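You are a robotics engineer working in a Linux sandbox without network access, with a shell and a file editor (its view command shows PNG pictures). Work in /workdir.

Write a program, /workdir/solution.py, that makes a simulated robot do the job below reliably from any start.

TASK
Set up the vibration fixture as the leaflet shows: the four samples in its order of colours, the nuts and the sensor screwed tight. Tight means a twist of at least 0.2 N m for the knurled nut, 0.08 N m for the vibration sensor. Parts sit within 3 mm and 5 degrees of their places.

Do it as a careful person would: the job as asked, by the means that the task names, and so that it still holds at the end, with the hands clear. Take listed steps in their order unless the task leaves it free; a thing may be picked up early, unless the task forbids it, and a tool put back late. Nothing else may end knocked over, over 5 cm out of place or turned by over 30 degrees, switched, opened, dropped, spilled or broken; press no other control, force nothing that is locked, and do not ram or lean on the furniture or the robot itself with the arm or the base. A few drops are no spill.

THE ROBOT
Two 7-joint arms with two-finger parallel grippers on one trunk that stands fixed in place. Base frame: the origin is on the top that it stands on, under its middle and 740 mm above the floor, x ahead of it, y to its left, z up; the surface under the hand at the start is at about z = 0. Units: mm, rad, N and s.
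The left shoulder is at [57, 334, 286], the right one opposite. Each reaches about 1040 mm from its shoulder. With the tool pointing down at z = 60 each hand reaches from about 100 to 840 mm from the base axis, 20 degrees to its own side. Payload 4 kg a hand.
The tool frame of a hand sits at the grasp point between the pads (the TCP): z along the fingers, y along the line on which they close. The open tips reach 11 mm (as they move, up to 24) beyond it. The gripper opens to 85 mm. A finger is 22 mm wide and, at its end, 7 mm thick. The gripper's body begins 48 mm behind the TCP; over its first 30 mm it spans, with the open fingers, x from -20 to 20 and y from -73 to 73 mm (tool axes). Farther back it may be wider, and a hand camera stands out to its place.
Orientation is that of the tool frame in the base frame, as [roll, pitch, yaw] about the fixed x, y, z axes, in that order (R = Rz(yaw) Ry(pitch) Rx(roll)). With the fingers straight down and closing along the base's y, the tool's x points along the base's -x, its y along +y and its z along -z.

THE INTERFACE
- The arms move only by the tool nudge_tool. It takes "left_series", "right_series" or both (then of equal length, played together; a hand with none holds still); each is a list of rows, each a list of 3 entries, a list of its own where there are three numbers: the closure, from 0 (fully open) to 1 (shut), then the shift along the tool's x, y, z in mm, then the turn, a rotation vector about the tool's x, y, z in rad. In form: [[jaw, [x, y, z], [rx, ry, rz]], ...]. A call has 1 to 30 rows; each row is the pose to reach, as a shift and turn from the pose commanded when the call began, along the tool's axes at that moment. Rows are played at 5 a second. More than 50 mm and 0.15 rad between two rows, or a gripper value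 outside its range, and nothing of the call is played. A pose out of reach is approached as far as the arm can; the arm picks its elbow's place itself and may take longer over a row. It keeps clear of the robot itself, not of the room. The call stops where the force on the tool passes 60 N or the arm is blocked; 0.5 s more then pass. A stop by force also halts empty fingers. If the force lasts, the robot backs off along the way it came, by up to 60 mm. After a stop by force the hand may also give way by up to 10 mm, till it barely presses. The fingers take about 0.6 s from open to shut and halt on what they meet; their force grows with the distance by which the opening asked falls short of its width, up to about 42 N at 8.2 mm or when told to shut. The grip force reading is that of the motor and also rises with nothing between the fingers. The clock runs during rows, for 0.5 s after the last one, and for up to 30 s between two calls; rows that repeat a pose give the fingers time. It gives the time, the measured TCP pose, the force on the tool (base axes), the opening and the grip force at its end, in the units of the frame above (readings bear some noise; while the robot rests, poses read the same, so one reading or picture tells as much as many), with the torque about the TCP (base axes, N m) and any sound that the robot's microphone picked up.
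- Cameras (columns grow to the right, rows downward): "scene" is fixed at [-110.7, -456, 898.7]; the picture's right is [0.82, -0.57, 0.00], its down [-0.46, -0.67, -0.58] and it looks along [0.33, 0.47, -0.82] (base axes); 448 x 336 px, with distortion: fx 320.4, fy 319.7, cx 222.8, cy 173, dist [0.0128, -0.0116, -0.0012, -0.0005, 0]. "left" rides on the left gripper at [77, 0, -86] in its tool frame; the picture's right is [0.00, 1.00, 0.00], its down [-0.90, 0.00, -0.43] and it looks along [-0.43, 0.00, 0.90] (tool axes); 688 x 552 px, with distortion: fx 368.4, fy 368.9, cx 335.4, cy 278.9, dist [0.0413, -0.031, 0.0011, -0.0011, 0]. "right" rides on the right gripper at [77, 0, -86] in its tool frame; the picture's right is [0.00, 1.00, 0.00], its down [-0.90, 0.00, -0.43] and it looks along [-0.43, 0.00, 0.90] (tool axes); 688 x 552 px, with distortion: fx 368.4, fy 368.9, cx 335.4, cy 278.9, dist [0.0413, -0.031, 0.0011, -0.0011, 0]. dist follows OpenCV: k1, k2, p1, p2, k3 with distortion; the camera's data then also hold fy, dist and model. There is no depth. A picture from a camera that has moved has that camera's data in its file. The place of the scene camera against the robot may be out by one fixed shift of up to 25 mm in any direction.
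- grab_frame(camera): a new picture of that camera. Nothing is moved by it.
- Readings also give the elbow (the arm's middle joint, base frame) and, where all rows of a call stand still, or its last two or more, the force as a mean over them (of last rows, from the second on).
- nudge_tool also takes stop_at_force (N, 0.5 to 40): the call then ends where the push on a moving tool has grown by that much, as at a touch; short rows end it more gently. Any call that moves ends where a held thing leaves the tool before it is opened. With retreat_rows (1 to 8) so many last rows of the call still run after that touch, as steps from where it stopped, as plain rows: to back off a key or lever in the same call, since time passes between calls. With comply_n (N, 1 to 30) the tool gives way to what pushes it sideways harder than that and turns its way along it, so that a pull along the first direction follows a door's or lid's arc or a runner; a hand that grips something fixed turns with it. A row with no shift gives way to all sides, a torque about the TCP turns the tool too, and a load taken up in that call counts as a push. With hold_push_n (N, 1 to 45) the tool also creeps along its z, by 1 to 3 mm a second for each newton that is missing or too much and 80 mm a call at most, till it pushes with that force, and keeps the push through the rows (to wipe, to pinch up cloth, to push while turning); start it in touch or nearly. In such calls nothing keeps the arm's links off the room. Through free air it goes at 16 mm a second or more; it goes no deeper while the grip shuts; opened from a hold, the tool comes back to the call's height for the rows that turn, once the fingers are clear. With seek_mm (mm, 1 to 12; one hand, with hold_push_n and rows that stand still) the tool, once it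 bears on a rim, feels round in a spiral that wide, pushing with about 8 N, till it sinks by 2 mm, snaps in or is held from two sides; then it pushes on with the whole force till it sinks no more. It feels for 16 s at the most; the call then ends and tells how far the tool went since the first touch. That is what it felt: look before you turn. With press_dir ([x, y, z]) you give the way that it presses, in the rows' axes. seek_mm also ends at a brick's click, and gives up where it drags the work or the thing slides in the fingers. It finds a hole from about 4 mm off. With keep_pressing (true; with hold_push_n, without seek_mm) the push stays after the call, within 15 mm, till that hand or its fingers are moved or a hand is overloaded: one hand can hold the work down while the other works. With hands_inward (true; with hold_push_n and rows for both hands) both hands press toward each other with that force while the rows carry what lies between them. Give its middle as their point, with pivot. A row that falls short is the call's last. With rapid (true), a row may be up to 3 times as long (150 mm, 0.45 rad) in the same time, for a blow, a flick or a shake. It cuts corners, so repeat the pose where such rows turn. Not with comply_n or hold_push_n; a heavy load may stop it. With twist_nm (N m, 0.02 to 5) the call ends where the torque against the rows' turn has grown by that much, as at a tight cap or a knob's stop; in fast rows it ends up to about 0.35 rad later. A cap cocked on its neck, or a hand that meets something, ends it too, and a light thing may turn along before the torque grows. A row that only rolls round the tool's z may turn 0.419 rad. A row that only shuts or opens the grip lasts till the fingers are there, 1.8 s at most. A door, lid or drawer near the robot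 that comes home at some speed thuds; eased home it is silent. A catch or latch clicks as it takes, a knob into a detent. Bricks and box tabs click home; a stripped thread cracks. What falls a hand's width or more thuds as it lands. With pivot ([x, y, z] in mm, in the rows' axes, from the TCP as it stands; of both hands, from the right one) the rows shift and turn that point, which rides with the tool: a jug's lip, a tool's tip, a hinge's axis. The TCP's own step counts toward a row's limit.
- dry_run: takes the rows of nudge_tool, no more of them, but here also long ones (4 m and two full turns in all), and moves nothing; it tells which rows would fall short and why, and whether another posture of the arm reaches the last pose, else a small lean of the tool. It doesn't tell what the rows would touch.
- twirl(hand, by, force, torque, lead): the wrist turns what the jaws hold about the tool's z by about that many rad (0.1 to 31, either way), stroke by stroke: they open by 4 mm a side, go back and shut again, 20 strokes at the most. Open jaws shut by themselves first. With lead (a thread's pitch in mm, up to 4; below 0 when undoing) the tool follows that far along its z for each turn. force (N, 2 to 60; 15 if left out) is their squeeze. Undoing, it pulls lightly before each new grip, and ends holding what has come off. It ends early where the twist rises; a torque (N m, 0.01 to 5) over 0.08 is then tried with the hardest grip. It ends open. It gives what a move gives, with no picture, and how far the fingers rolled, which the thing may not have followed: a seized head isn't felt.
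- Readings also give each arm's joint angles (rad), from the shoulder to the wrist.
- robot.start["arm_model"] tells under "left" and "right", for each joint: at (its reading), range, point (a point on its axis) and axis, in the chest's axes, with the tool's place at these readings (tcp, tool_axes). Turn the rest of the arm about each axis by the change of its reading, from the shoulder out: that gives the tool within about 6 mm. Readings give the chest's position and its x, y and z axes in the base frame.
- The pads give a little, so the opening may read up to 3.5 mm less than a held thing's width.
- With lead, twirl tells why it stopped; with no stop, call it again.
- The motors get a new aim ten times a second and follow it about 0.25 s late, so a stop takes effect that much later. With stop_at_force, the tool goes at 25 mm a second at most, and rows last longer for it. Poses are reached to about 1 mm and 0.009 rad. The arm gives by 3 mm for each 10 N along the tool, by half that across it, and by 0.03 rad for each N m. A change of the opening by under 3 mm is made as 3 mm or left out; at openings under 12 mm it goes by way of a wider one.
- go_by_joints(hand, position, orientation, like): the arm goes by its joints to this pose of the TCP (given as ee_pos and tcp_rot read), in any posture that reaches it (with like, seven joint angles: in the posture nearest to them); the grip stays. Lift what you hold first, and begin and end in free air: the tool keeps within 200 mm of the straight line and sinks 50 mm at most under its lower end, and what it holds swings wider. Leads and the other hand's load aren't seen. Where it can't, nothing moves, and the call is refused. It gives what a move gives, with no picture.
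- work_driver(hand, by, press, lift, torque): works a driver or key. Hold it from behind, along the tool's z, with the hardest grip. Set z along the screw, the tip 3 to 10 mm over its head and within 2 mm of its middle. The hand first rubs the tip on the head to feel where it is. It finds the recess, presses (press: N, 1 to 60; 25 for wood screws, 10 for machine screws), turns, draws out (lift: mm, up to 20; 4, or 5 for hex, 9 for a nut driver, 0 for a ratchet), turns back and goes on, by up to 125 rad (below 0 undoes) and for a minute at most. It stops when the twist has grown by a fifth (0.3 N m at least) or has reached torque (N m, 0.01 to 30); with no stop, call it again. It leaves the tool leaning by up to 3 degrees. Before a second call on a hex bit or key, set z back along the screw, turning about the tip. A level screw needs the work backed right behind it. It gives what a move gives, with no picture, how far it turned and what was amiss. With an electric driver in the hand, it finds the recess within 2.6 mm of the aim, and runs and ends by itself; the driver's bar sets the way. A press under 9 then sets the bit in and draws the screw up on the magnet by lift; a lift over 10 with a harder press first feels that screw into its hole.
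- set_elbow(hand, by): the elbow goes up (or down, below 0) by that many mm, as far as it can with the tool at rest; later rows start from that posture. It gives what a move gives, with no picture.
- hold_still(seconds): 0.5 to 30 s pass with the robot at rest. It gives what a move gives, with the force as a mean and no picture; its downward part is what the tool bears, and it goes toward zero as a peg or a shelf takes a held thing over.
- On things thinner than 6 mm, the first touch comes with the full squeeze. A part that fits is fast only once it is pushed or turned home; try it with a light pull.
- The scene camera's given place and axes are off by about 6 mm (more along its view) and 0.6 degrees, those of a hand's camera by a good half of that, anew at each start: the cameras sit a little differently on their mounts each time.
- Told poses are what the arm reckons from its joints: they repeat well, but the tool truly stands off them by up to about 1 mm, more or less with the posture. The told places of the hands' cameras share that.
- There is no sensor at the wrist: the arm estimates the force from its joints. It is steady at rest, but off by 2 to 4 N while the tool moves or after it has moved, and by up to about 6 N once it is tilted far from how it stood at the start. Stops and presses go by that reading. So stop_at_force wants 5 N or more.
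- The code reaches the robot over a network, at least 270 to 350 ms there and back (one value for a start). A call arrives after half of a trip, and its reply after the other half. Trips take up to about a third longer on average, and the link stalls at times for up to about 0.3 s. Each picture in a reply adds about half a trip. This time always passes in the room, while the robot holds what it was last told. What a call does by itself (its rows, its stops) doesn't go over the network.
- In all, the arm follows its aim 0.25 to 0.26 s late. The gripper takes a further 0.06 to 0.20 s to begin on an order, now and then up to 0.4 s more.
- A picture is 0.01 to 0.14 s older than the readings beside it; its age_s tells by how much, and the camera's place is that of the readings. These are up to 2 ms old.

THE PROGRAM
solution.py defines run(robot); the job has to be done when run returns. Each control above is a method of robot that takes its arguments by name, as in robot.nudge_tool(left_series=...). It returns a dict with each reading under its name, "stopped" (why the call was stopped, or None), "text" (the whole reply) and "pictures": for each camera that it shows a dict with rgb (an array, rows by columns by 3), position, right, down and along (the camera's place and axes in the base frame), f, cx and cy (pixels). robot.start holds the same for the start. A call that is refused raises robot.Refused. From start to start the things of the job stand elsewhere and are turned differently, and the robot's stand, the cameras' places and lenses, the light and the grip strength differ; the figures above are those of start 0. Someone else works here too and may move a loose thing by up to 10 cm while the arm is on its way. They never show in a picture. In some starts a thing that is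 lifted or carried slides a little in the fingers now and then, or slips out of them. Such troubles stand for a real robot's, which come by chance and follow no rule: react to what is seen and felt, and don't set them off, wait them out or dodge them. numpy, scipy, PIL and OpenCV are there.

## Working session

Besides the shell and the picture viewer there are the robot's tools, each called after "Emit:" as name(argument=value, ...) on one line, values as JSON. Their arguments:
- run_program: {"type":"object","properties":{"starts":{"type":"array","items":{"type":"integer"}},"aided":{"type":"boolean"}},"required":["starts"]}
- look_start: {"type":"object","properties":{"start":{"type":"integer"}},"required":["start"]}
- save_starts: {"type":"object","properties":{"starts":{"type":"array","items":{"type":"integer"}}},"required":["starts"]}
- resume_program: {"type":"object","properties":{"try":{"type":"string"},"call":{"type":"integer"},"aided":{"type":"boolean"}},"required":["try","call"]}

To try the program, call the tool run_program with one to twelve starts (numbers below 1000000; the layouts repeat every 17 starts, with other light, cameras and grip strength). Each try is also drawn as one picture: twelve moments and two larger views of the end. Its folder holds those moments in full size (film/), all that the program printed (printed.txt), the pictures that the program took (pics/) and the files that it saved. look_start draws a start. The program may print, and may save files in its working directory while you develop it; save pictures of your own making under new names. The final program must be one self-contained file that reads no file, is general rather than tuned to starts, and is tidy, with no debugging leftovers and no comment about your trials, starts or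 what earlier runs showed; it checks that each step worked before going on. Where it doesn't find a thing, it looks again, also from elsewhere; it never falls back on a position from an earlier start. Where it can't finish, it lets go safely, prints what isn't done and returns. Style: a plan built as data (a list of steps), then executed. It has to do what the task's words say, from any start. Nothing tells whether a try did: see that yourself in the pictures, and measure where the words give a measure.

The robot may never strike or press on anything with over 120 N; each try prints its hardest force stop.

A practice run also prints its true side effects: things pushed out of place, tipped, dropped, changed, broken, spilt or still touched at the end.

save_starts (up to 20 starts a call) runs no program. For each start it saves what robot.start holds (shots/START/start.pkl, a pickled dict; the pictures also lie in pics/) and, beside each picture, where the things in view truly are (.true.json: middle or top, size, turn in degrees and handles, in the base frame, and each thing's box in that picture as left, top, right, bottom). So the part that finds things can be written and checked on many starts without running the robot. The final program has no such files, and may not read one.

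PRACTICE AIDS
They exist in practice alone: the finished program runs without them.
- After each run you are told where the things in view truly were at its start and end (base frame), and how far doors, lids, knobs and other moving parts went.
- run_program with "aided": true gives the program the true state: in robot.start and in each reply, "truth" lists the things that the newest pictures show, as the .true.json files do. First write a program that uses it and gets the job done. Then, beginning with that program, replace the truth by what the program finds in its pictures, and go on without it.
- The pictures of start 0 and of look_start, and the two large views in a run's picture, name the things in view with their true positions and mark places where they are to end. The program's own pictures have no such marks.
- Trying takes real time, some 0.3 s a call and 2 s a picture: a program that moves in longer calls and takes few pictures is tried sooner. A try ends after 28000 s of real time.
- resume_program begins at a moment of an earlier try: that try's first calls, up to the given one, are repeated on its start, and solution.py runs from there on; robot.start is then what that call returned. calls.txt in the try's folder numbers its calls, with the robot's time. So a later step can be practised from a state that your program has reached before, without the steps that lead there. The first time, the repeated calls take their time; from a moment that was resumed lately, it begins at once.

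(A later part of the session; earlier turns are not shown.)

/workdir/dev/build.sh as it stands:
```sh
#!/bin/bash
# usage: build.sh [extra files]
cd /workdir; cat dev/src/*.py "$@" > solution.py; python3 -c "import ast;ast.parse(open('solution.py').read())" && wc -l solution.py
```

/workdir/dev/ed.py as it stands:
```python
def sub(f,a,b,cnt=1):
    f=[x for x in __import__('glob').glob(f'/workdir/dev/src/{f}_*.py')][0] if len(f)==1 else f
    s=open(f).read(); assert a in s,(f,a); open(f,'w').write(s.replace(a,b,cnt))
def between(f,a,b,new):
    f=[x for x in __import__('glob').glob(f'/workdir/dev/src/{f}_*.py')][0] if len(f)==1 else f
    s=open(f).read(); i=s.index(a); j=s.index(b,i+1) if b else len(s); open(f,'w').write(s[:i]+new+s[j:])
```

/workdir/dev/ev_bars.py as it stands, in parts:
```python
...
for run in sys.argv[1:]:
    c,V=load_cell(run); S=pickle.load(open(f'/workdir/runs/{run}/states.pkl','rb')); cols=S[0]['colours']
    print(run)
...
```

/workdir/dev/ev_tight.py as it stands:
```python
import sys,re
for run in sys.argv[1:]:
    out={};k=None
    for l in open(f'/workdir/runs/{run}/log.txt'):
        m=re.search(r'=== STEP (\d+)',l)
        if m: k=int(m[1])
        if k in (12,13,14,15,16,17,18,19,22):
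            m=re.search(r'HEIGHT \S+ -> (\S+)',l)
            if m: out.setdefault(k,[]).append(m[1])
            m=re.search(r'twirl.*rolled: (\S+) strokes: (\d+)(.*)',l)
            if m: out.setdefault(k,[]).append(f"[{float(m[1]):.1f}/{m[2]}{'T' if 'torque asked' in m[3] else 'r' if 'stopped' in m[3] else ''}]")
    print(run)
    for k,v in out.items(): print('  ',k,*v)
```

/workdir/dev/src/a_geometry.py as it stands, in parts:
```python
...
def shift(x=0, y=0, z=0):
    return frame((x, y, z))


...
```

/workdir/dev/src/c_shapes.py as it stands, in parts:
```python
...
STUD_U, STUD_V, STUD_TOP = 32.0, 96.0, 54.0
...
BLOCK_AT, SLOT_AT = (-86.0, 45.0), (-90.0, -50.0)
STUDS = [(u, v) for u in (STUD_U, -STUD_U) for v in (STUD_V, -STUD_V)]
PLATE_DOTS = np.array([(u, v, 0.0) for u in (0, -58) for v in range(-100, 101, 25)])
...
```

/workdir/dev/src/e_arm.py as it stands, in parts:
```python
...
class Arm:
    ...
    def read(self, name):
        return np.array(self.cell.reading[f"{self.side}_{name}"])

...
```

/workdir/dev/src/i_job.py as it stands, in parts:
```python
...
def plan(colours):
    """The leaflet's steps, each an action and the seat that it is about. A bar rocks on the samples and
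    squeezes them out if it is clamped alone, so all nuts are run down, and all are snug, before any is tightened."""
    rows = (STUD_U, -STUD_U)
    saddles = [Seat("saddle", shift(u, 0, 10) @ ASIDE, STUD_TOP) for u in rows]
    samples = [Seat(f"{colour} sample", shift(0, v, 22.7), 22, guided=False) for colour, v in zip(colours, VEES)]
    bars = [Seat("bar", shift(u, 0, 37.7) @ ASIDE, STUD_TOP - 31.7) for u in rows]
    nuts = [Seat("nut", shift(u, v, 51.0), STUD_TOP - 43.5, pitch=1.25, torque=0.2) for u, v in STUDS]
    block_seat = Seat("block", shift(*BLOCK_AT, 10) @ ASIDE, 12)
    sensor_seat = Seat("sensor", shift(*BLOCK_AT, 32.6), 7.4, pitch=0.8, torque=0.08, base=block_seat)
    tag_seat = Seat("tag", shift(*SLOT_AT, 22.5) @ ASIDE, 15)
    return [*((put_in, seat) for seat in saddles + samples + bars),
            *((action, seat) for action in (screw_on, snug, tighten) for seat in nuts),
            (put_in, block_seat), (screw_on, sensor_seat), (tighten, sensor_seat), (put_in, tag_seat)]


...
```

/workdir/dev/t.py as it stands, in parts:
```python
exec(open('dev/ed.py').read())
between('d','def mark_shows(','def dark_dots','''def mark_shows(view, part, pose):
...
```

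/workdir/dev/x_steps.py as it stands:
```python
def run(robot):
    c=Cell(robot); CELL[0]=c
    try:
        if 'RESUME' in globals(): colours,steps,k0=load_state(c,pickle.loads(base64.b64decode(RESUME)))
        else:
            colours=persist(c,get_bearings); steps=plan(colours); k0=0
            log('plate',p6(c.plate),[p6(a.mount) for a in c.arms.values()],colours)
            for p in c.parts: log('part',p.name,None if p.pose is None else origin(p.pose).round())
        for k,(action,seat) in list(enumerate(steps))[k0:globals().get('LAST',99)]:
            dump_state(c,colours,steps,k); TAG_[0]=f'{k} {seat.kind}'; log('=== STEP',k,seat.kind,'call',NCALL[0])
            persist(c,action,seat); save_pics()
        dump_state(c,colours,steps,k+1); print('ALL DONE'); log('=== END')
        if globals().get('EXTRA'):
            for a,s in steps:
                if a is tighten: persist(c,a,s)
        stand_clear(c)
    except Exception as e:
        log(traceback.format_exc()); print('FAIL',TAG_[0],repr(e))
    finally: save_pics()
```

```bash
cd /workdir && cat dev/ev_bars.py dev/ev_samples2.py; sed -i "s/S\[0\]\['colours'\]/next(iter(S.values()))['colours']/" dev/ev_samples2.py; python3 dev/ev_bars.py 019_start16 019_start15 019_start1 019_start7 020_start16 2>&1 | cut -c1-260
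```

```text
exec(open('dev/lib.py').read())
for run in sys.argv[1:]:
    c,V=load_cell(run); S=pickle.load(open(f'/workdir/runs/{run}/states.pkl','rb')); cols=S[0]['colours']
    print(run)
    nuts=[b for u,w in STUDS for b in placed(c.plate@shift(u,w,51),NUT.boxes)]
    bars=[b for u in (32,-32) for b in placed(c.plate@shift(u,0,37.7)@ASIDE,BAR.boxes)]
    sad=[b for u in (32,-32) for b in placed(c.plate@shift(u,0,10)@ASIDE,SADDLE.boxes)]
    allb=[b for v in VEES for b in placed(c.plate@shift(0,v,22.7),sample_shape('red').boxes)]
    for i,w in enumerate(V):
        if not w.tag or not 12<=int(w.tag.split()[0])<=13: continue
        plate,sp=fit_edges([w],PLATE,c.plate,(1.2,1.2,0.6,0.003,0.003,0.008),c.plate[:3,:3],nuts+bars+sad+allb); row=[]
        for u in (32,-32):
            home=plate@shift(u,0,37.7)@ASIDE
            p,s=fit_edges([w],BAR,home,(1,0.5,0.2,0.003,0.02,0.01),plate[:3,:3],nuts)
            e=apply(inv(plate)@p,[(96,0,0),(-96,0,0)])-[(u,96,37.7),(u,-96,37.7)]
            row.append(f'{e[0].round(1)} {e[1].round(1)} roll {np.degrees(turn_of(inv(home)@p)[0]):+.1f} ({s:.1f})')
        print('  ',i,w.tag,w.call,*row, [(t['centre'],t['yaw'],t['tilt']) for t in w.truth if 'clamp' in t['name']])
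exec(open('dev/lib.py').read())
for run in sys.argv[1:]:
    c,V=load_cell(run); S=pickle.load(open(f'/workdir/runs/{run}/states.pkl','rb')); cols=S[0]['colours']
    print(run)
    top=[b for u in (32,-32) for b in placed(c.plate@shift(u,0,37.7)@ASIDE,BAR.boxes)+placed(c.plate@shift(u,0,10)@ASIDE,SADDLE.boxes)]+[b for u,w in STUDS for b in placed(c.plate@shift(u,w,51),NUT.boxes)]
    for i,w in enumerate(V):
        if not w.tag or not 11<=int(w.tag.split()[0])<=15: continue
        if int(w.tag.split()[0])==11 and V[i+1].tag==w.tag: continue
        allb=[b for v in VEES for b in placed(c.plate@shift(0,v,22.7),sample_shape('red').boxes)]
        plate,sp=fit_edges([w],PLATE,c.plate,(1.2,1.2,0.6,0.003,0.003,0.008),c.plate[:3,:3],top+allb); row=[]
        for col,v in zip(cols,VEES):
            sh=sample_shape(col); home=plate@shift(0,v,22.7)@about(x=0.13)
            others=[b for x in VEES if x!=v for b in placed(c.plate@shift(0,x,22.7),sh.boxes)]
            p,s=fit_edges([w],sh,home,(2.5,0.2,0.1,0.1,0.002,0.002),plate[:3,:3],others+top)
            row.append(f'{origin(inv(plate)@p)[0]:+.1f}({s:.1f})' if s>0.4 else '    -    ')
        print('  ',i,w.tag,w.call,*row)
019_start16
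   137 12 nut 578 [-1.   0.4 -0. ] [-1.   0.4 -0. ] roll -0.2 (0.9) [ 0.8  0.2 -0. ] [ 0.4  0.2 -0. ] roll +0.0 (1.0) [([296.0, 128.0, 56.0], -135.0, 0), ([340.0, 84.0, 56.0], -135.0, 0)]
   138 12 nut 582 [-1.1  0.3 -0. ] [-0.9  0.3 -0. ] roll -1.0 (0.9) [ 0.6  0.1 -0. ] [ 0.5  0.1 -0. ] roll +0.5 (0.9) [([296.0, 128.0, 56.0], -135.0, 0), ([340.0, 84.0, 56.0], -135.0, 0)]
   139 12 nut 587 [-0.   0.4 -0. ] [0.9 0.4 0. ] roll -0.7 (0.9) [0.9 0.2 0. ] [1.1 0.2 0. ] roll +0.3 (1.0) [([296.0, 128.0, 56.0], -135.0, 0), ([341.0, 83.0, 56.0], -135.0, 0)]
   140 12 nut 592 [-0.1  0.6 -0.1] [0.3 0.6 0. ] roll -0.7 (0.9) [ 0.6  0.5 -0. ] [-0.5  0.5 -0. ] roll +0.4 (0.9) [([296.0, 129.0, 56.0], -135.0, 0), ([342.0, 84.0, 56.0], -135.0, 0)]
   141 12 nut 597 [-0.5  0.7 -0.1] [0.2 0.7 0. ] roll -0.8 (0.9) [ 0.5  0.4 -0.1] [-0.5  0.4  0. ] roll +0.1 (1.0) [([296.0, 129.0, 56.0], -135.0, 0), ([341.0, 84.0, 56.0], -135.0, 0)]
   142 12 nut 602 [-0.6 -0.  -0.1] [-0. -0. -0.] roll -0.2 (0.7) [ 0.5  0.3 -0. ] [-0.7  0.3 -0. ] roll +0.2 (0.9) [([296.0, 129.0, 56.0], -135.0, 0), ([341.0, 84.0, 56.0], -135.0, 0)]
   143 13 nut 606 [-0.3  0.  -0. ] [-0.1  0.  -0.1] roll +0.1 (1.0) [ 0.6 -0.  -0. ] [-0.7  0.  -0. ] roll -0.5 (0.9) [([296.0, 129.0, 56.0], -135.0, 0), ([341.0, 84.0, 56.0], -135.0, 0)]
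   144 13 nut 610 [-0.3  0.2 -0.1] [-0.1  0.2 -0.2] roll -0.3 (1.0) [ 0.5 -0.  -0. ] [-0.8  0.  -0. ] roll +1.5 (1.0) [([296.0, 129.0, 56.0], -135.0, 0), ([341.0, 84.0, 56.0], -135.0, 0)]
   145 13 nut 615 [-0.6  0.2 -0.1] [-0.7  0.2 -0.3] roll +0.1 (0.8) [ 0.7 -0.  -0. ] [-0.9  0.  -0. ] roll +1.4 (1.0) [([296.0, 129.0, 56.0], -135.0, 0), ([341.0, 84.0, 55.0], -135.0, 0)]
   146 13 nut 620 [-0.5  0.2 -0.1] [-0.8  0.2 -0.3] roll +0.2 (0.8) [ 0.9 -0.  -0. ] [-0.9  0.  -0. ] roll +1.5 (1.0) [([296.0, 129.0, 56.0], -135.0, 0), ([341.0, 84.0, 55.0], -135.0, 0)]
   147 13 nut 625 [-0.6  0.2 -0.1] [-0.8  0.2 -0.3] roll +0.1 (0.8) [ 0.9 -0.  -0. ] [-1.   0.  -0.1] roll +1.6 (1.0) [([296.0, 129.0, 56.0], -135.0, 0), ([341.0, 84.0, 55.0], -135.0, 0)]
   148 13 nut 629 [-0.3  0.1 -0.1] [-0.8  0.1 -0.3] roll -0.1 (0.8) [ 0.8 -0.  -0. ] [-0.9  0.  -0. ] roll +1.4 (1.0) [([296.0, 129.0, 56.0], -135.0, 0), ([341.0, 84.0, 55.0], -135.0, 0)]
   149 13 nut 633 [-0.3  0.  -0.1] [-0.9  0.  -0.1] roll -0.2 (0.5) [ 0.6 -0.  -0. ] [-0.9  0.  -0. ] roll +1.0 (1.0) [([296.0, 129.0, 56.0], -135.0, 0), ([341.0, 84.0, 55.0], -135.0, 0)]
019_start15
   147 12 nut 684 [0.7 0.3 0. ] [ 0.6  0.3 -0. ] roll -0.6 (1.0) [ 1.1  0.1 -0.1] [ 0.7  0.1 -0. ] roll -0.0 (1.0) [([219.0, -100.0, 56.0], 90.0, 0), ([283.0, -100.0, 56.0], 90.0, 0)]
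   148 12 nut 688 [ 0.8  0.3 -0. ] [ 0.1  0.3 -0. ] roll -0.1 (1.0) [ 1.1  0.3 -0.1] [0.6 0.3 0. ] roll +0.4 (1.0) [([219.0, -100.0, 56.0], 90.0, 0), ([283.0, -100.0, 56.0], 90.0, 0)]
   149 12 nut 693 [ 1.2  0.4 -0.1] [0.2 0.4 0. ] roll +0.0 (1.0) [ 0.9  0.2 -0.1] [0.5 0.2 0. ] roll +0.5 (1.0) [([219.0, -100.0, 56.0], 90.0, 0), ([283.0, -100.0, 56.0], 90.0, 0)]
   150 12 nut 698 [ 0.4  1.1 -0.2] [-0.5  1.1  0.1] roll -0.1 (1.0) [ 1.2  0.1 -0.1] [0.4 0.1 0. ] roll +0.5 (1.0) [([219.0, -100.0, 56.0], 90.0, 0), ([282.0, -99.0, 56.0], 90.0, 0)]
   151 12 nut 703 [-0.   1.1 -0.2] [-0.4  1.1  0.1] roll -0.1 (1.0) [ 1.2 -0.1 -0. ] [ 0.4 -0.1  0. ] roll +0.5 (1.0) [([219.0, -100.0, 56.0], 90.0, 0), ([282.0, -99.0, 56.0], 90.0, 0)]
   152 12 nut 708 [-0.1  1.  -0.2] [-0.5  1.   0.1] roll -0.3 (1.0) [ 1.2 -0.  -0. ] [ 0.4 -0.   0. ] roll +0.5 (1.0) [([219.0, -100.0, 56.0], 90.0, 0), ([282.0, -99.0, 56.0], 90.0, 0)]
   153 12 nut 712 [-0.   1.  -0.2] [-0.6  1.   0.1] roll -0.3 (1.0) [ 1.2 -0.1 -0. ] [ 0.4 -0.1  0. ] roll +0.4 (1.0) [([219.0, -100.0, 56.0], 90.0, 0), ([282.0, -99.0, 56.0], 90.0, 0)]
   154 12 nut 716 [-0.3  0.9 -0.1] [0.1 0.9 0.1] roll -0.7 (0.9) [ 1.2 -0.1 -0.1] [ 0.7 -0.1 -0.1] roll -0.3 (1.0) [([219.0, -100.0, 56.0], 90.0, 0), ([282.0, -99.0, 56.0], 90.0, 0)]
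   155 13 nut 720 [-0.2  0.1 -0. ] [0.2 0.1 0.1] roll -0.7 (1.0) [ 1.2 -0.  -0.1] [ 0.7 -0.  -0.1] roll +0.4 (1.0) [([219.0, -100.0, 56.0], 90.0, 0), ([282.0, -99.0, 56.0], 90.0, 0)]
   156 13 nut 724 [ 0.2  0.1 -0. ] [0.2 0.1 0. ] roll -0.2 (1.0) [ 1.4 -0.  -0.1] [ 0.7 -0.  -0.1] roll +0.6 (1.0) [([219.0, -100.0, 56.0], 90.0, 0), ([282.0, -99.0, 56.0], 90.0, 0)]
   157 13 nut 729 [ 0.3  0.  -0.1] [-0.5  0.  -0.1] roll -1.1 (1.0) [ 1.4 -0.  -0.1] [ 0.7 -0.  -0.1] roll +0.5 (1.0) [([219.0, -100.0, 56.0], 90.0, 0), ([282.0, -99.0, 55.0], 90.0, 0)]
   158 13 nut 734 [ 0.3  0.  -0.1] [-0.2  0.  -0. ] roll +0.2 (1.0) [ 1.4 -0.  -0.1] [ 0.8 -0.  -0.1] roll +0.7 (1.0) [([219.0, -100.0, 56.0], 90.0, 0), ([282.0, -99.0, 55.0], 90.0, 0)]
   159 13 nut 739 [ 0.1  0.  -0. ] [-0.2  0.  -0.1] roll +0.3 (0.5) [ 1.3 -0.  -0.1] [ 0.7 -0.  -0.1] roll +0.6 (1.0) [([219.0, -100.0, 56.0], 90.0, 0), ([282.0, -99.0, 55.0], 90.0, 0)]
   160 13 nut 744 [ 0.3  0.  -0.1] [-0.1  0.  -0.1] roll +0.2 (1.0) [ 1.4 -0.  -0.1] [ 0.8 -0.  -0.1] roll +0.7 (1.0) [([219.0, -100.0, 56.0], 90.0, 0), ([282.0, -99.0, 55.0], 90.0, 0)]
   161 13 nut 748 [ 0.2  0.  -0.1] [-0.1  0.  -0.1] roll +0.1 (0.5) [ 1.4 -0.  -0.1] [ 0.8 -0.  -0.1] roll +0.7 (1.0) [([219.0, -100.0, 56.0], 90.0, 0), ([282.0, -99.0, 55.0], 90.0, 0)]
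   162 13 nut 753 [-0.1  0.  -0. ] [-0.2  0.   0. ] roll -0.2 (1.0) [ 1.4  0.2 -0.1] [ 0.7  0.2 -0.1] roll +0.2 (1.0) [([219.0, -100.0, 56.0], 90.0, 0), ([282.0, -99.0, 55.0], 90.0, 0)]
019_start1
   145 12 nut 679 [ 0.9 -0.   0. ] [ 0.6 -0.  -0.1] roll -0.0 (1.0) [ 0.4  0.4 -0.1] [ 0.8  0.4 -0. ] roll -0.1 (0.9) [([268.0, 51.0, 56.0], -90.0, 0), ([333.0, 50.0, 56.0], -90.0, 0)]
   146 12 nut 683 [ 1.  0. -0.] [ 0.6  0.  -0. ] roll -0.7 (1.0) [ 0.4  0.5 -0.1] [ 0.6  0.5 -0. ] roll -0.1 (1.0) [([268.0, 51.0, 56.0], -90.0, 0), ([333.0, 50.0, 56.0], -90.0, 0)]
   147 12 nut 687 [ 0.2  0.7 -0.1] [ 1.2  0.7 -0. ] roll -0.4 (1.0) [-0.5  0.5 -0.1] [-0.2  0.5  0. ] roll -0.2 (1.0) [([267.0, 51.0, 56.0], -90.0, 0), ([333.0, 50.0, 55.0], -90.0, 0)]
   148 12 nut 691 [ 0.   0.7 -0.3] [0.7 0.7 0. ] roll -0.4 (1.0) [ 0.7  0.4 -0.1] [-0.2  0.4  0. ] roll -0.2 (1.0) [([268.0, 51.0, 56.0], -90.0, 0), ([332.0, 50.0, 55.0], -90.0, 0)]
   149 12 nut 696 [-0.1  0.7 -0.3] [0.7 0.7 0.1] roll -0.5 (1.0) [ 0.6  0.5 -0.1] [-0.1  0.5  0. ] roll -0.1 (1.0) [([268.0, 51.0, 56.0], -90.0, 0), ([332.0, 51.0, 55.0], -90.0, 0)]
   150 12 nut 701 [-0.2  0.7 -0.1] [ 0.6  0.7 -0. ] roll +0.0 (1.0) [ 0.6  0.5 -0.1] [-0.3  0.5 -0. ] roll -0.5 (0.9) [([268.0, 51.0, 56.0], -90.0, 0), ([332.0, 51.0, 55.0], -90.0, 0)]
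   151 13 nut 705 [0.1 0.  0. ] [ 0.3  0.  -0.1] roll +0.2 (0.9) [ 0.6  0.4 -0. ] [-0.4  0.4 -0.2] roll -0.1 (1.0) [([268.0, 51.0, 56.0], -90.0, 0), ([332.0, 51.0, 55.0], -90.0, 0)]
   152 13 nut 709 [-0.2  0.   0. ] [ 0.3  0.  -0.2] roll +0.5 (1.0) [ 0.2  0.2 -0. ] [-0.5  0.2 -0.3] roll -0.1 (1.0) [([268.0, 51.0, 56.0], -90.0, 0), ([332.0, 51.0, 55.0], -90.0, 0)]
   153 13 nut 715 [-0.2  0.  -0. ] [-1.   0.  -0.2] roll +0.5 (1.0) [-0.7  0.2  0. ] [-0.5  0.2 -0.3] roll -0.2 (1.0) [([268.0, 51.0, 55.0], -90.0, 0), ([332.0, 51.0, 55.0], -90.0, 0)]
   154 13 nut 719 [-0.5  0.   0. ] [-0.7  0.  -0.1] roll +0.2 (1.0) [-0.5  0.2  0. ] [-0.6  0.2 -0.3] roll -0.3 (1.0) [([268.0, 51.0, 56.0], -90.0, 0), ([332.0, 51.0, 55.0], -90.0, 0)]
   155 13 nut 724 [-0.2  0.  -0. ] [-1.   0.  -0.2] roll +0.5 (1.0) [-0.4  0.2  0. ] [-0.6  0.2 -0.3] roll -0.1 (1.0) [([268.0, 51.0, 55.0], -90.0, 0), ([332.0, 51.0, 55.0], -90.0, 0)]
   156 13 nut 729 [-0. -0.  0.] [-0.7  0.  -0. ] roll -0.1 (1.0) [-0.2  0.1 -0. ] [-0.4  0.1 -0.1] roll -0.8 (1.0) [([268.0, 51.0, 55.0], -90.0, 0), ([332.0, 51.0, 55.0], -90.0, 0)]
019_start7
   168 12 nut 752 [-1.   0.2 -0.1] [-1.   0.2 -0.1] roll -0.4 (1.0) [-0.5 -0.   0. ] [0.8 0.  0. ] roll -0.1 (1.0) [([331.0, 50.0, 56.0], 90.0, 0), ([268.0, 50.0, 56.0], 90.0, 0)]
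   169 12 nut 756 [-1.  -0.  -0.2] [-0.8 -0.  -0.1] roll -0.4 (0.9) [-0.5 -0.  -0.1] [1.3 0.  0. ] roll -0.9 (1.0) [([331.0, 50.0, 56.0], 90.0, 0), ([268.0, 50.0, 56.0], 90.0, 0)]
   170 12 nut 762 [-0.8  0.4 -0.2] [-0.9  0.4 -0.1] roll -0.1 (0.9) [-0.3 -0.  -0.1] [0.8 0.  0.1] roll -0.6 (1.0) [([332.0, 51.0, 55.0], 90.0, 0), ([268.0, 51.0, 56.0], 90.0, 0)]
   171 12 nut 767 [-0.9  0.4 -0.2] [-0.9  0.4 -0.1] roll -0.0 (0.9) [-0.2 -0.  -0.1] [0.7 0.  0. ] roll -0.7 (1.0) [([332.0, 51.0, 55.0], 90.0, 0), ([268.0, 51.0, 56.0], 90.0, 0)]
   172 12 nut 772 [-1.   0.5 -0.2] [-0.8  0.5 -0.1] roll -0.1 (0.9) [-0.2 -0.  -0.2] [0.9 0.  0. ] roll -1.6 (0.9) [([332.0, 51.0, 55.0], 90.0, 0), ([268.0, 51.0, 56.0], 90.0, 0)]
   173 12 nut 777 [-1.   0.5 -0.2] [-0.8  0.5 -0.1] roll +0.0 (0.9) [-0.2 -0.  -0.2] [0.9 0.  0. ] roll -1.2 (1.0) [([332.0, 51.0, 55.0], 90.0, 0), ([268.0, 51.0, 56.0], 90.0, 0)]
   174 12 nut 781 [-1.1  0.4 -0.1] [-0.7  0.4 -0.1] roll -0.4 (1.0) [-0.3 -0.   0. ] [0.6 0.  0. ] roll -0.8 (1.0) [([332.0, 51.0, 55.0], 90.0, 0), ([268.0, 51.0, 56.0], 90.0, 0)]
   175 13 nut 785 [-0.9  0.  -0.1] [-0.9  0.  -0.1] roll -0.6 (0.5) [-0.6 -0.   0. ] [ 0.4  0.  -0. ] roll +0.0 (1.0) [([332.0, 51.0, 55.0], 90.0, 0), ([268.0, 51.0, 56.0], 90.0, 0)]
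   176 13 nut 789 [-0.8  0.6 -0.1] [-0.8  0.6 -0.2] roll -0.2 (0.9) [-0.1 -0.   0. ] [ 0.5  0.  -0. ] roll -1.1 (1.0) [([332.0, 51.0, 55.0], 90.0, 0), ([268.0, 51.0, 56.0], 90.0, 0)]
   177 13 nut 795 [-0.8  0.6 -0.1] [-0.9  0.6 -0.3] roll -0.1 (0.9) [-0.2 -0.   0. ] [ 0.5  0.  -0.1] roll -0.8 (1.0) [([332.0, 51.0, 55.0], 90.0, 0), ([268.0, 51.0, 55.0], 90.0, 0)]
   178 13 nut 800 [-0.7  0.8 -0.1] [-0.9  0.8 -0.3] roll -0.1 (0.9) [ 0.1 -0.   0. ] [ 0.5  0.  -0. ] roll -1.3 (1.0) [([332.0, 51.0, 55.0], 90.0, 0), ([268.0, 51.0, 55.0], 90.0, 0)]
   179 13 nut 804 [-0.8  0.8 -0.1] [-0.9  0.8 -0.3] roll -0.1 (0.9) [-0.1 -0.   0. ] [ 0.5  0.  -0.1] roll -1.2 (1.0) [([332.0, 51.0, 55.0], 90.0, 0), ([268.0, 51.0, 55.0], 90.0, 0)]
   180 13 nut 808 [-0.7  0.  -0.1] [-1.1  0.  -0.1] roll -0.5 (0.5) [-0.3 -0.   0. ] [0.4 0.  0. ] roll -0.7 (1.0) [([332.0, 51.0, 55.0], 90.0, 0), ([268.0, 51.0, 55.0], 90.0, 0)]
Traceback (most recent call last):
  File "/workdir/dev/ev_bars.py", line 3, in <module>
    c,V=load_cell(run); S=pickle.load(open(f'/workdir/runs/{run}/states.pkl','rb')); cols=S[0]['colours']
                                                                                          ~^^^
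KeyError: 0
```

```bash
cd /workdir && python3 - <<'E'
exec(open('dev/ed.py').read())
sub('c','STUDS = [(u, v) for u in (STUD_U, -STUD_U) for v in (STUD_V, -STUD_V)]','STUDS = [(u, v) for v in (STUD_V, -STUD_V) for u in (STUD_U, -STUD_U)]')
sub('i','shift(0, v, 22.7), 22, guided=False)','shift(0.4, v, 22.7), 22, guided=False)')
E
rm -rf runs/014_* runs/016_* ; dev/build.sh dev/hooks.py dev/x_steps.py
```

```text
2205 solution.py
```

Emit:
run_program(starts=[6,8,9,10], aided=true)

```text
start 6: the program ran to its end; ended at 2171 s after 1007 calls; force stops 0; side effects: none; picture: runs/021_start6/film.png
truly, at the start (base frame, mm): vee saddle middle [671.0, 289.0, 10.0], turned -32.0 degrees; clamp bar middle [488.0, 300.0, 6.0], turned -25.0 degrees; vee saddle middle [396.0, 267.0, 10.0], turned -51.0 degrees; clamp bar middle [708.0, 405.0, 6.0], turned -57.0 degrees; red mated pair middle [-71.0, -182.0, 13.0], turned 32.0 degrees; blue mated pair middle [151.0, 235.0, 13.0], turned -131.0 degrees; white mated pair middle [109.0, -65.0, 13.0], turned 172.0 degrees; green mated pair middle [-53.0, 120.0, 13.0], turned 116.0 degrees; sensor block middle [353.0, 6.0, 14.0], turned 28.0 degrees; lot tag middle [123.0, -222.0, 31.0], turned -154.0 degrees; knurled nut middle [106.0, 104.0, 8.0], turned 130.0 degrees; knurled nut middle [20.0, 239.0, 8.0], turned -173.0 degrees; knurled nut middle [280.0, -159.0, 8.0], turned 133.0 degrees; vibration sensor middle [48.0, -137.0, 9.0], turned -30.0 degrees; leaflet middle [527.0, -46.0, 133.0], turned -128.0 degrees
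truly, at the end (base frame, mm): vee saddle middle [296.0, 129.0, 28.0], turned -135.0 degrees; clamp bar middle [296.0, 129.0, 55.0], turned -135.0 degrees; vee saddle middle [342.0, 84.0, 28.0], turned -135.0 degrees; clamp bar middle [342.0, 84.0, 55.0], turned -135.0 degrees; red mated pair middle [364.0, 151.0, 40.0], turned -135.0 degrees; blue mated pair middle [334.0, 121.0, 40.0], turned -135.0 degrees; white mated pair middle [305.0, 91.0, 40.0], turned -135.0 degrees; green mated pair middle [275.0, 61.0, 40.0], turned 45.0 degrees; sensor block middle [289.0, 199.0, 32.0], turned 46.0 degrees; lot tag middle [219.0, 134.0, 41.0], turned 45.0 degrees; knurled nut middle [363.0, 197.0, 69.0], turned -6.0 degrees; knurled nut middle [228.0, 61.0, 69.0], turned 4.0 degrees; knurled nut middle [409.0, 151.0, 69.0], turned -162.0 degrees; knurled nut middle [273.0, 16.0, 69.0], turned -119.0 degrees; vibration sensor middle [289.0, 199.0, 55.0], turned 17.0 degrees
Mishap: the bar was not between the fingers as it should be
ALL DONE

start 8: the program ran to its end; ended at 2628 s after 1153 calls; force stops 0; side effects: none; picture: runs/021_start8/film.png
truly, at the start (base frame, mm): vee saddle middle [237.0, 268.0, 10.0], turned 159.0 degrees; clamp bar middle [281.0, 408.0, 6.0], turned -3.0 degrees; vee saddle middle [260.0, 341.0, 10.0], turned 0.0 degrees; clamp bar middle [258.0, 581.0, 6.0], turned -13.0 degrees; red mated pair middle [43.0, -130.0, 13.0], turned -144.0 degrees; blue mated pair middle [324.0, -242.0, 13.0], turned 164.0 degrees; white mated pair middle [177.0, -37.0, 13.0], turned -93.0 degrees; green mated pair middle [211.0, -107.0, 13.0], turned -77.0 degrees; sensor block middle [371.0, 128.0, 14.0], turned 160.0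 degrees; lot tag middle [246.0, -227.0, 31.0], turned -68.0 degrees; knurled nut middle [361.0, 67.0, 8.0], turned -178.0 degrees; knurled nut middle [136.0, -219.0, 8.0], turned 114.0 degrees; knurled nut middle [355.0, 6.0, 8.0], turned -103.0 degrees; vibration sensor middle [276.0, -398.0, 9.0], turned -86.0 degrees; leaflet middle [524.0, 199.0, 133.0], turned -91.0 degrees; tag holder middle [246.0, -227.0, 12.0], turned -68.0 degrees
truly, at the end (base frame, mm): vee saddle middle [282.0, 101.0, 28.0], turned 90.0 degrees; clamp bar middle [218.0, 100.0, 55.0], turned -90.0 degrees; vee saddle middle [218.0, 101.0, 28.0], turned -90.0 degrees; clamp bar middle [282.0, 101.0, 55.0], turned -90.0 degrees; red mated pair middle [251.0, 164.0, 40.0], turned -90.0 degrees; blue mated pair middle [251.0, 122.0, 40.0], turned -90.0 degrees; white mated pair middle [249.0, 80.0, 40.0], turned 90.0 degrees; green mated pair middle [250.0, 38.0, 40.0], turned -90.0 degrees; sensor block middle [164.0, 145.0, 32.0], turned 92.0 degrees; lot tag middle [160.0, 51.0, 41.0], turned -90.0 degrees; knurled nut middle [282.0, 196.0, 69.0], turned 143.0 degrees; knurled nut middle [282.0, 4.0, 69.0], turned 90.0 degrees; knurled nut middle [218.0, 4.0, 69.0], turned -78.0 degrees; knurled nut middle [218.0, 196.0, 69.0], turned -113.0 degrees; vibration sensor middle [164.0, 145.0, 55.0], turned -59.0 degrees
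Mishap: the right arm stopped in row 5 (right hand): the held thing left the tool; the commanded pose is now t
Mishap: the right arm stopped in row 4 (right hand): the held thing left the tool; the commanded pose is now t
Mishap: the left arm stopped in row 5 (left hand): the held thing left the tool; the commanded pose is now the
Mishap: the nut is no longer where it was
Mishap: the left arm stopped in row 5 (left hand): the held thing left the tool; the commanded pose is now the
ALL DONE

start 9: the program ran to its end; ended at 2208 s after 1035 calls; force stops 0; side effects: none; picture: runs/021_start9/film.png
truly, at the start (base frame, mm): vee saddle middle [297.0, 217.0, 10.0], turned -8.0 degrees; clamp bar middle [240.0, 355.0, 6.0], turned -4.0 degrees; vee saddle middle [314.0, 296.0, 10.0], turned -3.0 degrees; clamp bar middle [352.0, 498.0, 6.0], turned -79.0 degrees; red mated pair middle [107.0, -187.0, 13.0], turned 119.0 degrees; blue mated pair middle [25.0, -256.0, 13.0], turned -90.0 degrees; white mated pair middle [199.0, -365.0, 13.0], turned -67.0 degrees; green mated pair middle [538.0, -132.0, 13.0], turned 73.0 degrees; sensor block middle [261.0, -261.0, 14.0], turned -129.0 degrees; lot tag middle [398.0, -342.0, 31.0], turned -89.0 degrees; knurled nut middle [494.0, -218.0, 8.0], turned -81.0 degrees; knurled nut middle [334.0, -271.0, 8.0], turned 124.0 degrees; knurled nut middle [275.0, -141.0, 8.0], turned 79.0 degrees; vibration sensor middle [151.0, 25.0, 9.0], turned -108.0 degrees; leaflet middle [547.0, 138.0, 133.0], turned -88.0 degrees; tag holder middle [398.0, -342.0, 12.0], turned -89.0 degrees
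truly, at the end (base frame, mm): vee saddle middle [332.0, 51.0, 28.0], turned -90.0 degrees; clamp bar middle [267.0, 50.0, 55.0], turned -90.0 degrees; vee saddle middle [268.0, 51.0, 28.0], turned 90.0 degrees; clamp bar middle [331.0, 50.0, 55.0], turned -90.0 degrees; red mated pair middle [300.0, 114.0, 40.0], turned 90.0 degrees; blue mated pair middle [301.0, 72.0, 40.0], turned -90.0 degrees; white mated pair middle [301.0, 30.0, 40.0], turned -90.0 degrees; sensor block middle [214.0, 95.0, 32.0], turned -89.0 degrees; lot tag middle [210.0, 0.0, 41.0], turned -90.0 degrees; knurled nut middle [268.0, 146.0, 69.0], turned 53.0 degrees; knurled nut middle [268.0, -46.0, 69.0], turned 81.0 degrees; knurled nut middle [332.0, 146.0, 69.0], turned 34.0 degrees; vibration sensor middle [214.0, 95.0, 55.0], turned 59.0 degrees
Mishap: the nut was not between the fingers as it should be
Mishap: the nut was not between the fingers as it should be
Mishap: the nut was not between the fingers as it should be
ALL DONE

start 10: the program ran to its end; ended at 1985 s after 933 calls; force stops 0; side effects: none; picture: runs/021_start10/film.png
truly, at the start (base frame, mm): vee saddle middle [359.0, 224.0, 10.0], turned -172.0 degrees; clamp bar middle [366.0, 379.0, 6.0], turned 174.0 degrees; vee saddle middle [325.0, 315.0, 10.0], turned 3.0 degrees; clamp bar middle [191.0, 503.0, 6.0], turned -39.0 degrees; red mated pair middle [145.0, -432.0, 13.0], turned -66.0 degrees; blue mated pair middle [324.0, -131.0, 13.0], turned -66.0 degrees; white mated pair middle [117.0, -169.0, 13.0], turned -172.0 degrees; green mated pair middle [351.0, -282.0, 13.0], turned -177.0 degrees; sensor block middle [418.0, -101.0, 14.0], turned -103.0 degrees; lot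 tag middle [520.0, -281.0, 31.0], turned -84.0 degrees; knurled nut middle [408.0, 137.0, 8.0], turned 82.0 degrees; knurled nut middle [157.0, -66.0, 8.0], turned 15.0 degrees; knurled nut middle [152.0, -311.0, 8.0], turned -156.0 degrees; knurled nut middle [363.0, -397.0, 8.0], turned -39.0 degrees; vibration sensor middle [437.0, -180.0, 9.0], turned 74.0 degrees; leaflet middle [592.0, 177.0, 133.0], turned -90.0 degrees
truly, at the end (base frame, mm): vee saddle middle [332.0, 51.0, 28.0], turned -90.0 degrees; clamp bar middle [331.0, 50.0, 55.0], turned 90.0 degrees; vee saddle middle [268.0, 51.0, 28.0], turned 90.0 degrees; clamp bar middle [267.0, 50.0, 55.0], turned -90.0 degrees; red mated pair middle [301.0, 114.0, 40.0], turned 90.0 degrees; blue mated pair middle [300.0, 72.0, 40.0], turned -90.0 degrees; white mated pair middle [300.0, 30.0, 40.0], turned -90.0 degrees; green mated pair middle [300.0, -12.0, 40.0], turned -90.0 degrees; sensor block middle [214.0, 95.0, 32.0], turned -90.0 degrees; lot tag middle [210.0, 0.0, 41.0], turned -90.0 degrees; knurled nut middle [268.0, 146.0, 69.0], turned -26.0 degrees; knurled nut middle [332.0, 146.0, 69.0], turned -19.0 degrees; knurled nut middle [268.0, -46.0, 69.0], turned 150.0 degrees; knurled nut middle [332.0, -46.0, 69.0], turned -49.0 degrees; vibration sensor middle [214.0, 95.0, 55.0], turned -62.0 degrees
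ALL DONE
```

```bash
cd /workdir; python3 dev/ev_samples.py 021_start6 021_start8 021_start9 021_start10; python3 dev/ev_tight.py 021_start6 021_start8 021_start9 021_start10 | cut -c1-200; grep -n -B9 "TROUBLE take" runs/021_start6/log.txt runs/021_start9/log.txt | sed 's/q \[[^]]*\]//; s/runs.021_//' | cut -c1-250
```

```text
021_start6
   red    5:+2.1/0 11:+2.1/0 12:+1.4/4 13:+1.4/8 14:+1.4/8 15:+1.4/8 16:+1.4/8 17:+1.4/8 18:+1.4/8 19:+1.4/8 23:+1.4/8
   blue   5:+1.2/1 11:+1.2/1 12:+1.2/2 13:+1.2/6 14:+1.2/8 15:+1.2/8 16:+1.2/8 17:+1.2/8 18:+1.2/8 19:+1.2/8 23:+1.2/8
   white  5:+1.8/5 11:+1.8/6 12:+1.8/6 13:+1.8/6 14:+1.8/8 15:+1.8/8 16:+1.8/8 17:+1.8/8 18:+1.8/8 19:+1.8/8 23:+1.8/8
   green  5:+1.7/0 11:+1.7/0 12:+1.7/1 13:+1.7/1 14:+1.7/7 15:+1.7/7 16:+1.7/7 17:+1.7/7 18:+1.7/7 19:+1.7/7 23:+1.7/7
021_start8
   red    5:+1.6/4 11:+1.6/6 12:+1.6/8 13:+1.6/8 14:+1.6/8 15:+1.6/8 16:+1.6/8 17:+1.6/8 18:+1.6/8 19:+1.6/8 23:+1.6/8
   blue   5:+1.7/0 11:+1.7/0 12:+1.7/1 13:+1.7/2 14:+1.7/8 15:+1.7/8 16:+1.7/8 17:+1.7/8 18:+1.7/8 19:+1.7/8 23:+1.7/8
   white  5:-0.2/4 11:-0.2/7 12:-0.2/7 13:-0.2/8 14:-0.2/7 15:-0.2/7 16:-0.2/7 17:-0.2/7 18:-0.2/7 19:-0.2/7 23:-0.2/7
   green  5:+1.0/0 11:+1.0/0 12:+1.0/0 13:+1.0/0 14:+1.0/2 15:+1.0/8 16:+1.0/8 17:+1.0/8 18:+1.0/8 19:+1.0/8 23:+1.0/8
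021_start9
   red    5:+1.3/2 11:+1.3/3 12:+0.3/8 13:+0.3/8 14:+0.3/8 15:+0.3/7 16:+0.3/8 17:+0.3/8 18:+0.3/7 19:+0.3/7 23:+0.3/7
   blue   5:+2.2/1 11:+2.2/1 12:+2.2/0 13:+2.2/1 14:+1.2/6 15:+1.2/8 16:+1.2/8 17:+1.2/8 18:+1.2/8 19:+1.2/8 23:+1.2/8
   white  5:+1.1/2 11:+1.1/2 12:+1.1/3 13:+1.1/4 14:+1.1/8 15:+1.1/8 16:+1.1/8 17:+1.1/8 18:+1.1/8 19:+1.1/8 23:+1.1/8
   green  5:+1.0/0 11:+1.0/0 12:+1.0/0 13:+1.0/0 14:+1.0/3 15:+1.0/7 16:+1.0/7 17:+1.0/7 18:+1.0/7 19:+1.0/7 23:+1.0/7
021_start10
   red    5:+2.2/1 11:+2.2/2 12:+2.2/7 13:+2.2/7 14:+2.2/8 15:+2.2/8 16:+2.2/8 17:+2.2/8 18:+2.2/8 19:+2.2/8 23:+2.2/8
   blue   5:+1.2/5 11:+1.2/6 12:+1.2/7 13:+1.2/8 14:+1.2/8 15:+1.2/8 16:+1.2/8 17:+1.2/8 18:+1.2/8 19:+1.2/8 23:+1.2/8
   white  5:+1.2/1 11:+1.2/1 12:+1.2/1 13:+1.2/2 14:+1.2/7 15:+1.2/7 16:+1.2/7 17:+1.2/7 18:+1.2/7 19:+1.2/7 23:+1.2/7
   green  5:+1.2/0 11:+1.2/0 12:+1.2/7 13:+1.2/7 14:+1.2/7 15:+1.2/7 16:+1.2/7 17:+1.2/7 18:+1.2/7 19:+1.2/7 23:+1.2/7
021_start6
   12 0.95 0.76 [3.0/2] 0.30 [0.5/2T] 0.08
   13 1.07 1.22 [3.0/2] 0.60 [1.2/3T] 0.29
   14 0.66 0.37 [2.1/3T] -0.05 [1.1/2T] -0.31
   15 0.69 0.43 [2.8/3T] -0.15 [0.6/2T] -0.27
   16 0.25 0.13 [0.7/2T] 0.09 [0.3/2T] 0.09
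   17 0.49 0.22 [0.2/2T] 0.23 [0.3/2T] 0.19
   18 -0.18 -0.31 [0.4/2T] -0.28 [0.0/2T] -0.33
   19 0.02 -0.24 [3.0/2] -0.42 [0.0/2T] -0.41 [0.0/2T] -0.44
   22 0.51 0.47 [3.0/2] 0.25 [3.0/2] -0.25 [1.2/3T] -0.36 [0.1/2T] -0.33
021_start8
   12 0.69 0.59 [2.1/3T] 0.16 [0.0/2T] 0.12
   13 0.63 0.60 [2.0/3T] 0.32
   14 0.00 0.24 [1.6/3T] -0.08 [0.0/2T] -0.16
   15 0.61 0.70 [1.8/3T] 0.34 [1.3/2T] 0.08
   16 -0.27 -0.21 [3.0/2] -0.20 [3.0/2] -0.26 [0.0/2T] -0.12 [0.0/2T] -0.08
   17 0.20 0.16 [3.0/3] 0.17 [3.0/2] 0.19 [0.0/2T] 0.20 [3.0/2] 0.18 [0.0/2T] 0.14 [0.0/2T] 0.13
   18 -0.42 -0.13 [3.0/2] -0.25 [3.0/2] -0.30 [0.0/2T] -0.36 [3.0/2] -0.19 [3.0/3] -0.20 [3.0/3] -0.27 [0.3/2T] -0.32 [0.3/2T] -0.34
   19 0.10 0.07 [3.0/3] 0.04 [3.0/2] -0.02 [3.0/2] -0.01 [3.0/3] 0.02 [0.0/2T] -0.03 [0.0/2T] -0.05
   22 0.11 0.76 [3.0/2] 0.22 [2.1/3T] -0.02 [0.2/2T] 0.03
021_start9
   12 0.62 0.68 [3.0/2] -0.00 [0.3/2T] -0.08
   13 0.62 0.54 [3.0/2] 0.03 [0.3/2T] -0.07
   14 0.39 0.78 [2.5/3T] 0.27 [0.3/2T] 0.12
   15 0.62 0.57 [2.3/3T] 0.18 [1.6/3T] -0.20 [0.3/2T] -0.29
   16 0.05 -0.06 [0.2/2T] -0.12 [0.0/2T] -0.18
   17 0.07 -0.10 [0.5/2T] -0.10 [1.0/4T] -0.13
   18 -0.13 0.11 [3.0/2] -0.03 [0.0/2T] -0.15 [0.0/2T] -0.14
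   19 -0.17 -0.25 [0.5/2T] -0.30 [0.0/2T] -0.33
   22 0.16 0.42 [3.0/2] 0.14 [1.2/3T] -0.04 [0.0/2T] -0.07
021_start10
   12 0.32 -0.01 [2.1/5T] -0.29
   13 0.70 0.83 [2.7/3T] 0.33 [0.3/2T] 0.29
   14 0.26 0.83 [2.1/3T] 0.46 [0.0/2T] 0.31
   15 0.64 0.59 [1.0/2T] 0.35
   16 -0.15 -0.27 [0.0/2T] -0.29 [0.0/2T] -0.28
   17 0.15 0.27 [0.5/2T] 0.26 [0.0/2T] 0.26
   18 -0.02 0.24 [2.0/3T] -0.11 [0.0/2T] -0.15
   19 0.44 0.51 [2.5/3T] 0.14 [0.0/2T] 0.03
   22 0.20 0.58 [3.0/2] 0.24 [2.1/3T] -0.12 [0.0/2T] 0.04
start6/log.txt-381-[  574]     fit BAR [-0.96  2.71  0.  ] [0.   0.   1.63] 1.00
start6/log.txt-382-[  574]     sure bar 0.94 moved 2.9
start6/log.txt-383-[  574]     fit BAR [-0.98 -0.04  0.  ] [ 0.    0.   -0.71] 1.00
start6/log.txt-384-[  574]     sure bar 0.94 moved 2.9
start6/log.txt-385-[  577] 254 nudge l2  t=519 [699.1 419.5  92.4] F [-0.6 -2.   0.4] M [0.34 0.01 0.12] w 37.2 q  
start6/log.txt-386-[  581] 255 nudge l14 {'stop_at_force': 10.0} t=522 [704.3 408.2  27.6] F [-1.6 -1.8 -0.5] M [ 0.23 -0.22  0.11] w 37.2  
start6/log.txt-387-[  582] 256 PIC 63 left
start6/log.txt-388-[  582]     fit BAR [0.6  0.36 0.  ] [0.   0.   0.08] 0.00
start6/log.txt-389-[  583] 257 nudge l2  t=524 [704.3 408.2  27.9] F [-1.4 -1.8 -0.5] M [ 0.23 -0.2   0.1 ] w 37.2 q  
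start6/log.txt:390:[  583] < TROUBLE take the bar was not between the fingers as it should be
--
start9/log.txt-888-[ 1263]     fit NUT [0.74 0.08 0.  ] [0. 0. 0.] 0.80
start9/log.txt-889-[ 1263]     sure nut 0.88 moved 0.7
start9/log.txt-890-[ 1263]     fit NUT [ 0.21 -0.07  0.  ] [0. 0. 0.] 0.80
start9/log.txt-891-[ 1263]     sure nut 0.88 moved 0.7
start9/log.txt-892-[ 1265] 543 nudge r2  t=1091 [120.8  93.   92.8] F [-1.5 -0.2 -1.1] M [-0.03 -0.24  0.16] w 40.8 q  
start9/log.txt-893-[ 1268] 544 nudge r15 {'stop_at_force': 10.0} t=1095 [121.1  92.8  27.2] F [ 0.8 -0.1 -0.4] M [-0.1   0.22  0.01] w 40.8  
start9/log.txt-894-[ 1269] 545 PIC 129 right
start9/log.txt-895-[ 1269]     fit NUT [-0.23  0.33 -0.  ] [0. 0. 0.] 0.00
start9/log.txt-896-[ 1270] 546 nudge r2  t=1097 [121.2  92.9  27.6] F [ 0.6 -0.1 -0.4] M [-0.11  0.2   0.01] w 40.8 q  
start9/log.txt:897:[ 1270] < TROUBLE take the nut was not between the fingers as it should be
--
start9/log.txt-911-[ 1285]     fit NUT [-0.28 -0.42  0.  ] [0. 0. 0.] 1.00
start9/log.txt-912-[ 1285]     sure nut 0.99 moved 0.5
start9/log.txt-913-[ 1285]     fit NUT [-0.28  0.1   0.  ] [0. 0. 0.] 1.00
start9/log.txt-914-[ 1285]     sure nut 0.99 moved 0.5
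start9/log.txt-915-[ 1286] 556 nudge r2  t=1112 [114.3  10.5  87.5] F [-0.4 -0.1 -0.9] M [-0.16  0.07  0.1 ] w 40.8 q  
start9/log.txt-916-[ 1290] 557 nudge r15 {'stop_at_force': 10.0} t=1116 [91.8 10.8 27.8] F [-0.1  0.8 -1. ] M [-0.21  0.11  0.41] w 40.8  
start9/log.txt-917-[ 1291] 558 PIC 132 right
start9/log.txt-918-[ 1291]     fit NUT [0. 0. 0.] [0. 0. 0.] 0.00
start9/log.txt-919-[ 1292] 559 nudge r2  t=1118 [92. 11. 28.] F [ 0.1  0.9 -1. ] M [-0.22  0.14  0.4 ] w 40.8 q  
start9/log.txt:920:[ 1292] < TROUBLE take the nut was not between the fingers as it should be
--
start9/log.txt-937-[ 1319]     fit NUT [-1.25  0.65  0.  ] [0. 0. 0.] 1.00
start9/log.txt-938-[ 1319]     sure nut 0.97 moved 1.4
start9/log.txt-939-[ 1319]     fit NUT [-0.74  0.14  0.  ] [0. 0. 0.] 1.00
start9/log.txt-940-[ 1319]     sure nut 0.97 moved 1.4
start9/log.txt-941-[ 1320] 573 nudge l2  t=1148 [116.1  10.7  87.6] F [0.3 1.3 1.2] M [-0.36 -0.09  0.17] w 40.8 q  
start9/log.txt-942-[ 1323] 574 nudge l15 {'stop_at_force': 10.0} t=1152 [90.9 11.  28.5] F [0.4 1.1 2.2] M [-0.33 -0.13  0.22] w 40.8  
start9/log.txt-943-[ 1324] 575 PIC 135 left
start9/log.txt-944-[ 1324]     fit NUT [0. 0. 0.] [0. 0. 0.] 0.00
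start9/log.txt-945-[ 1325] 576 nudge l2  t=1154 [91.1 11.  28.7] F [0.3 1.1 2.2] M [-0.3  -0.13  0.2 ] w 40.8 q  
start9/log.txt:946:[ 1325] < TROUBLE take the nut was not between the fingers as it should be
```

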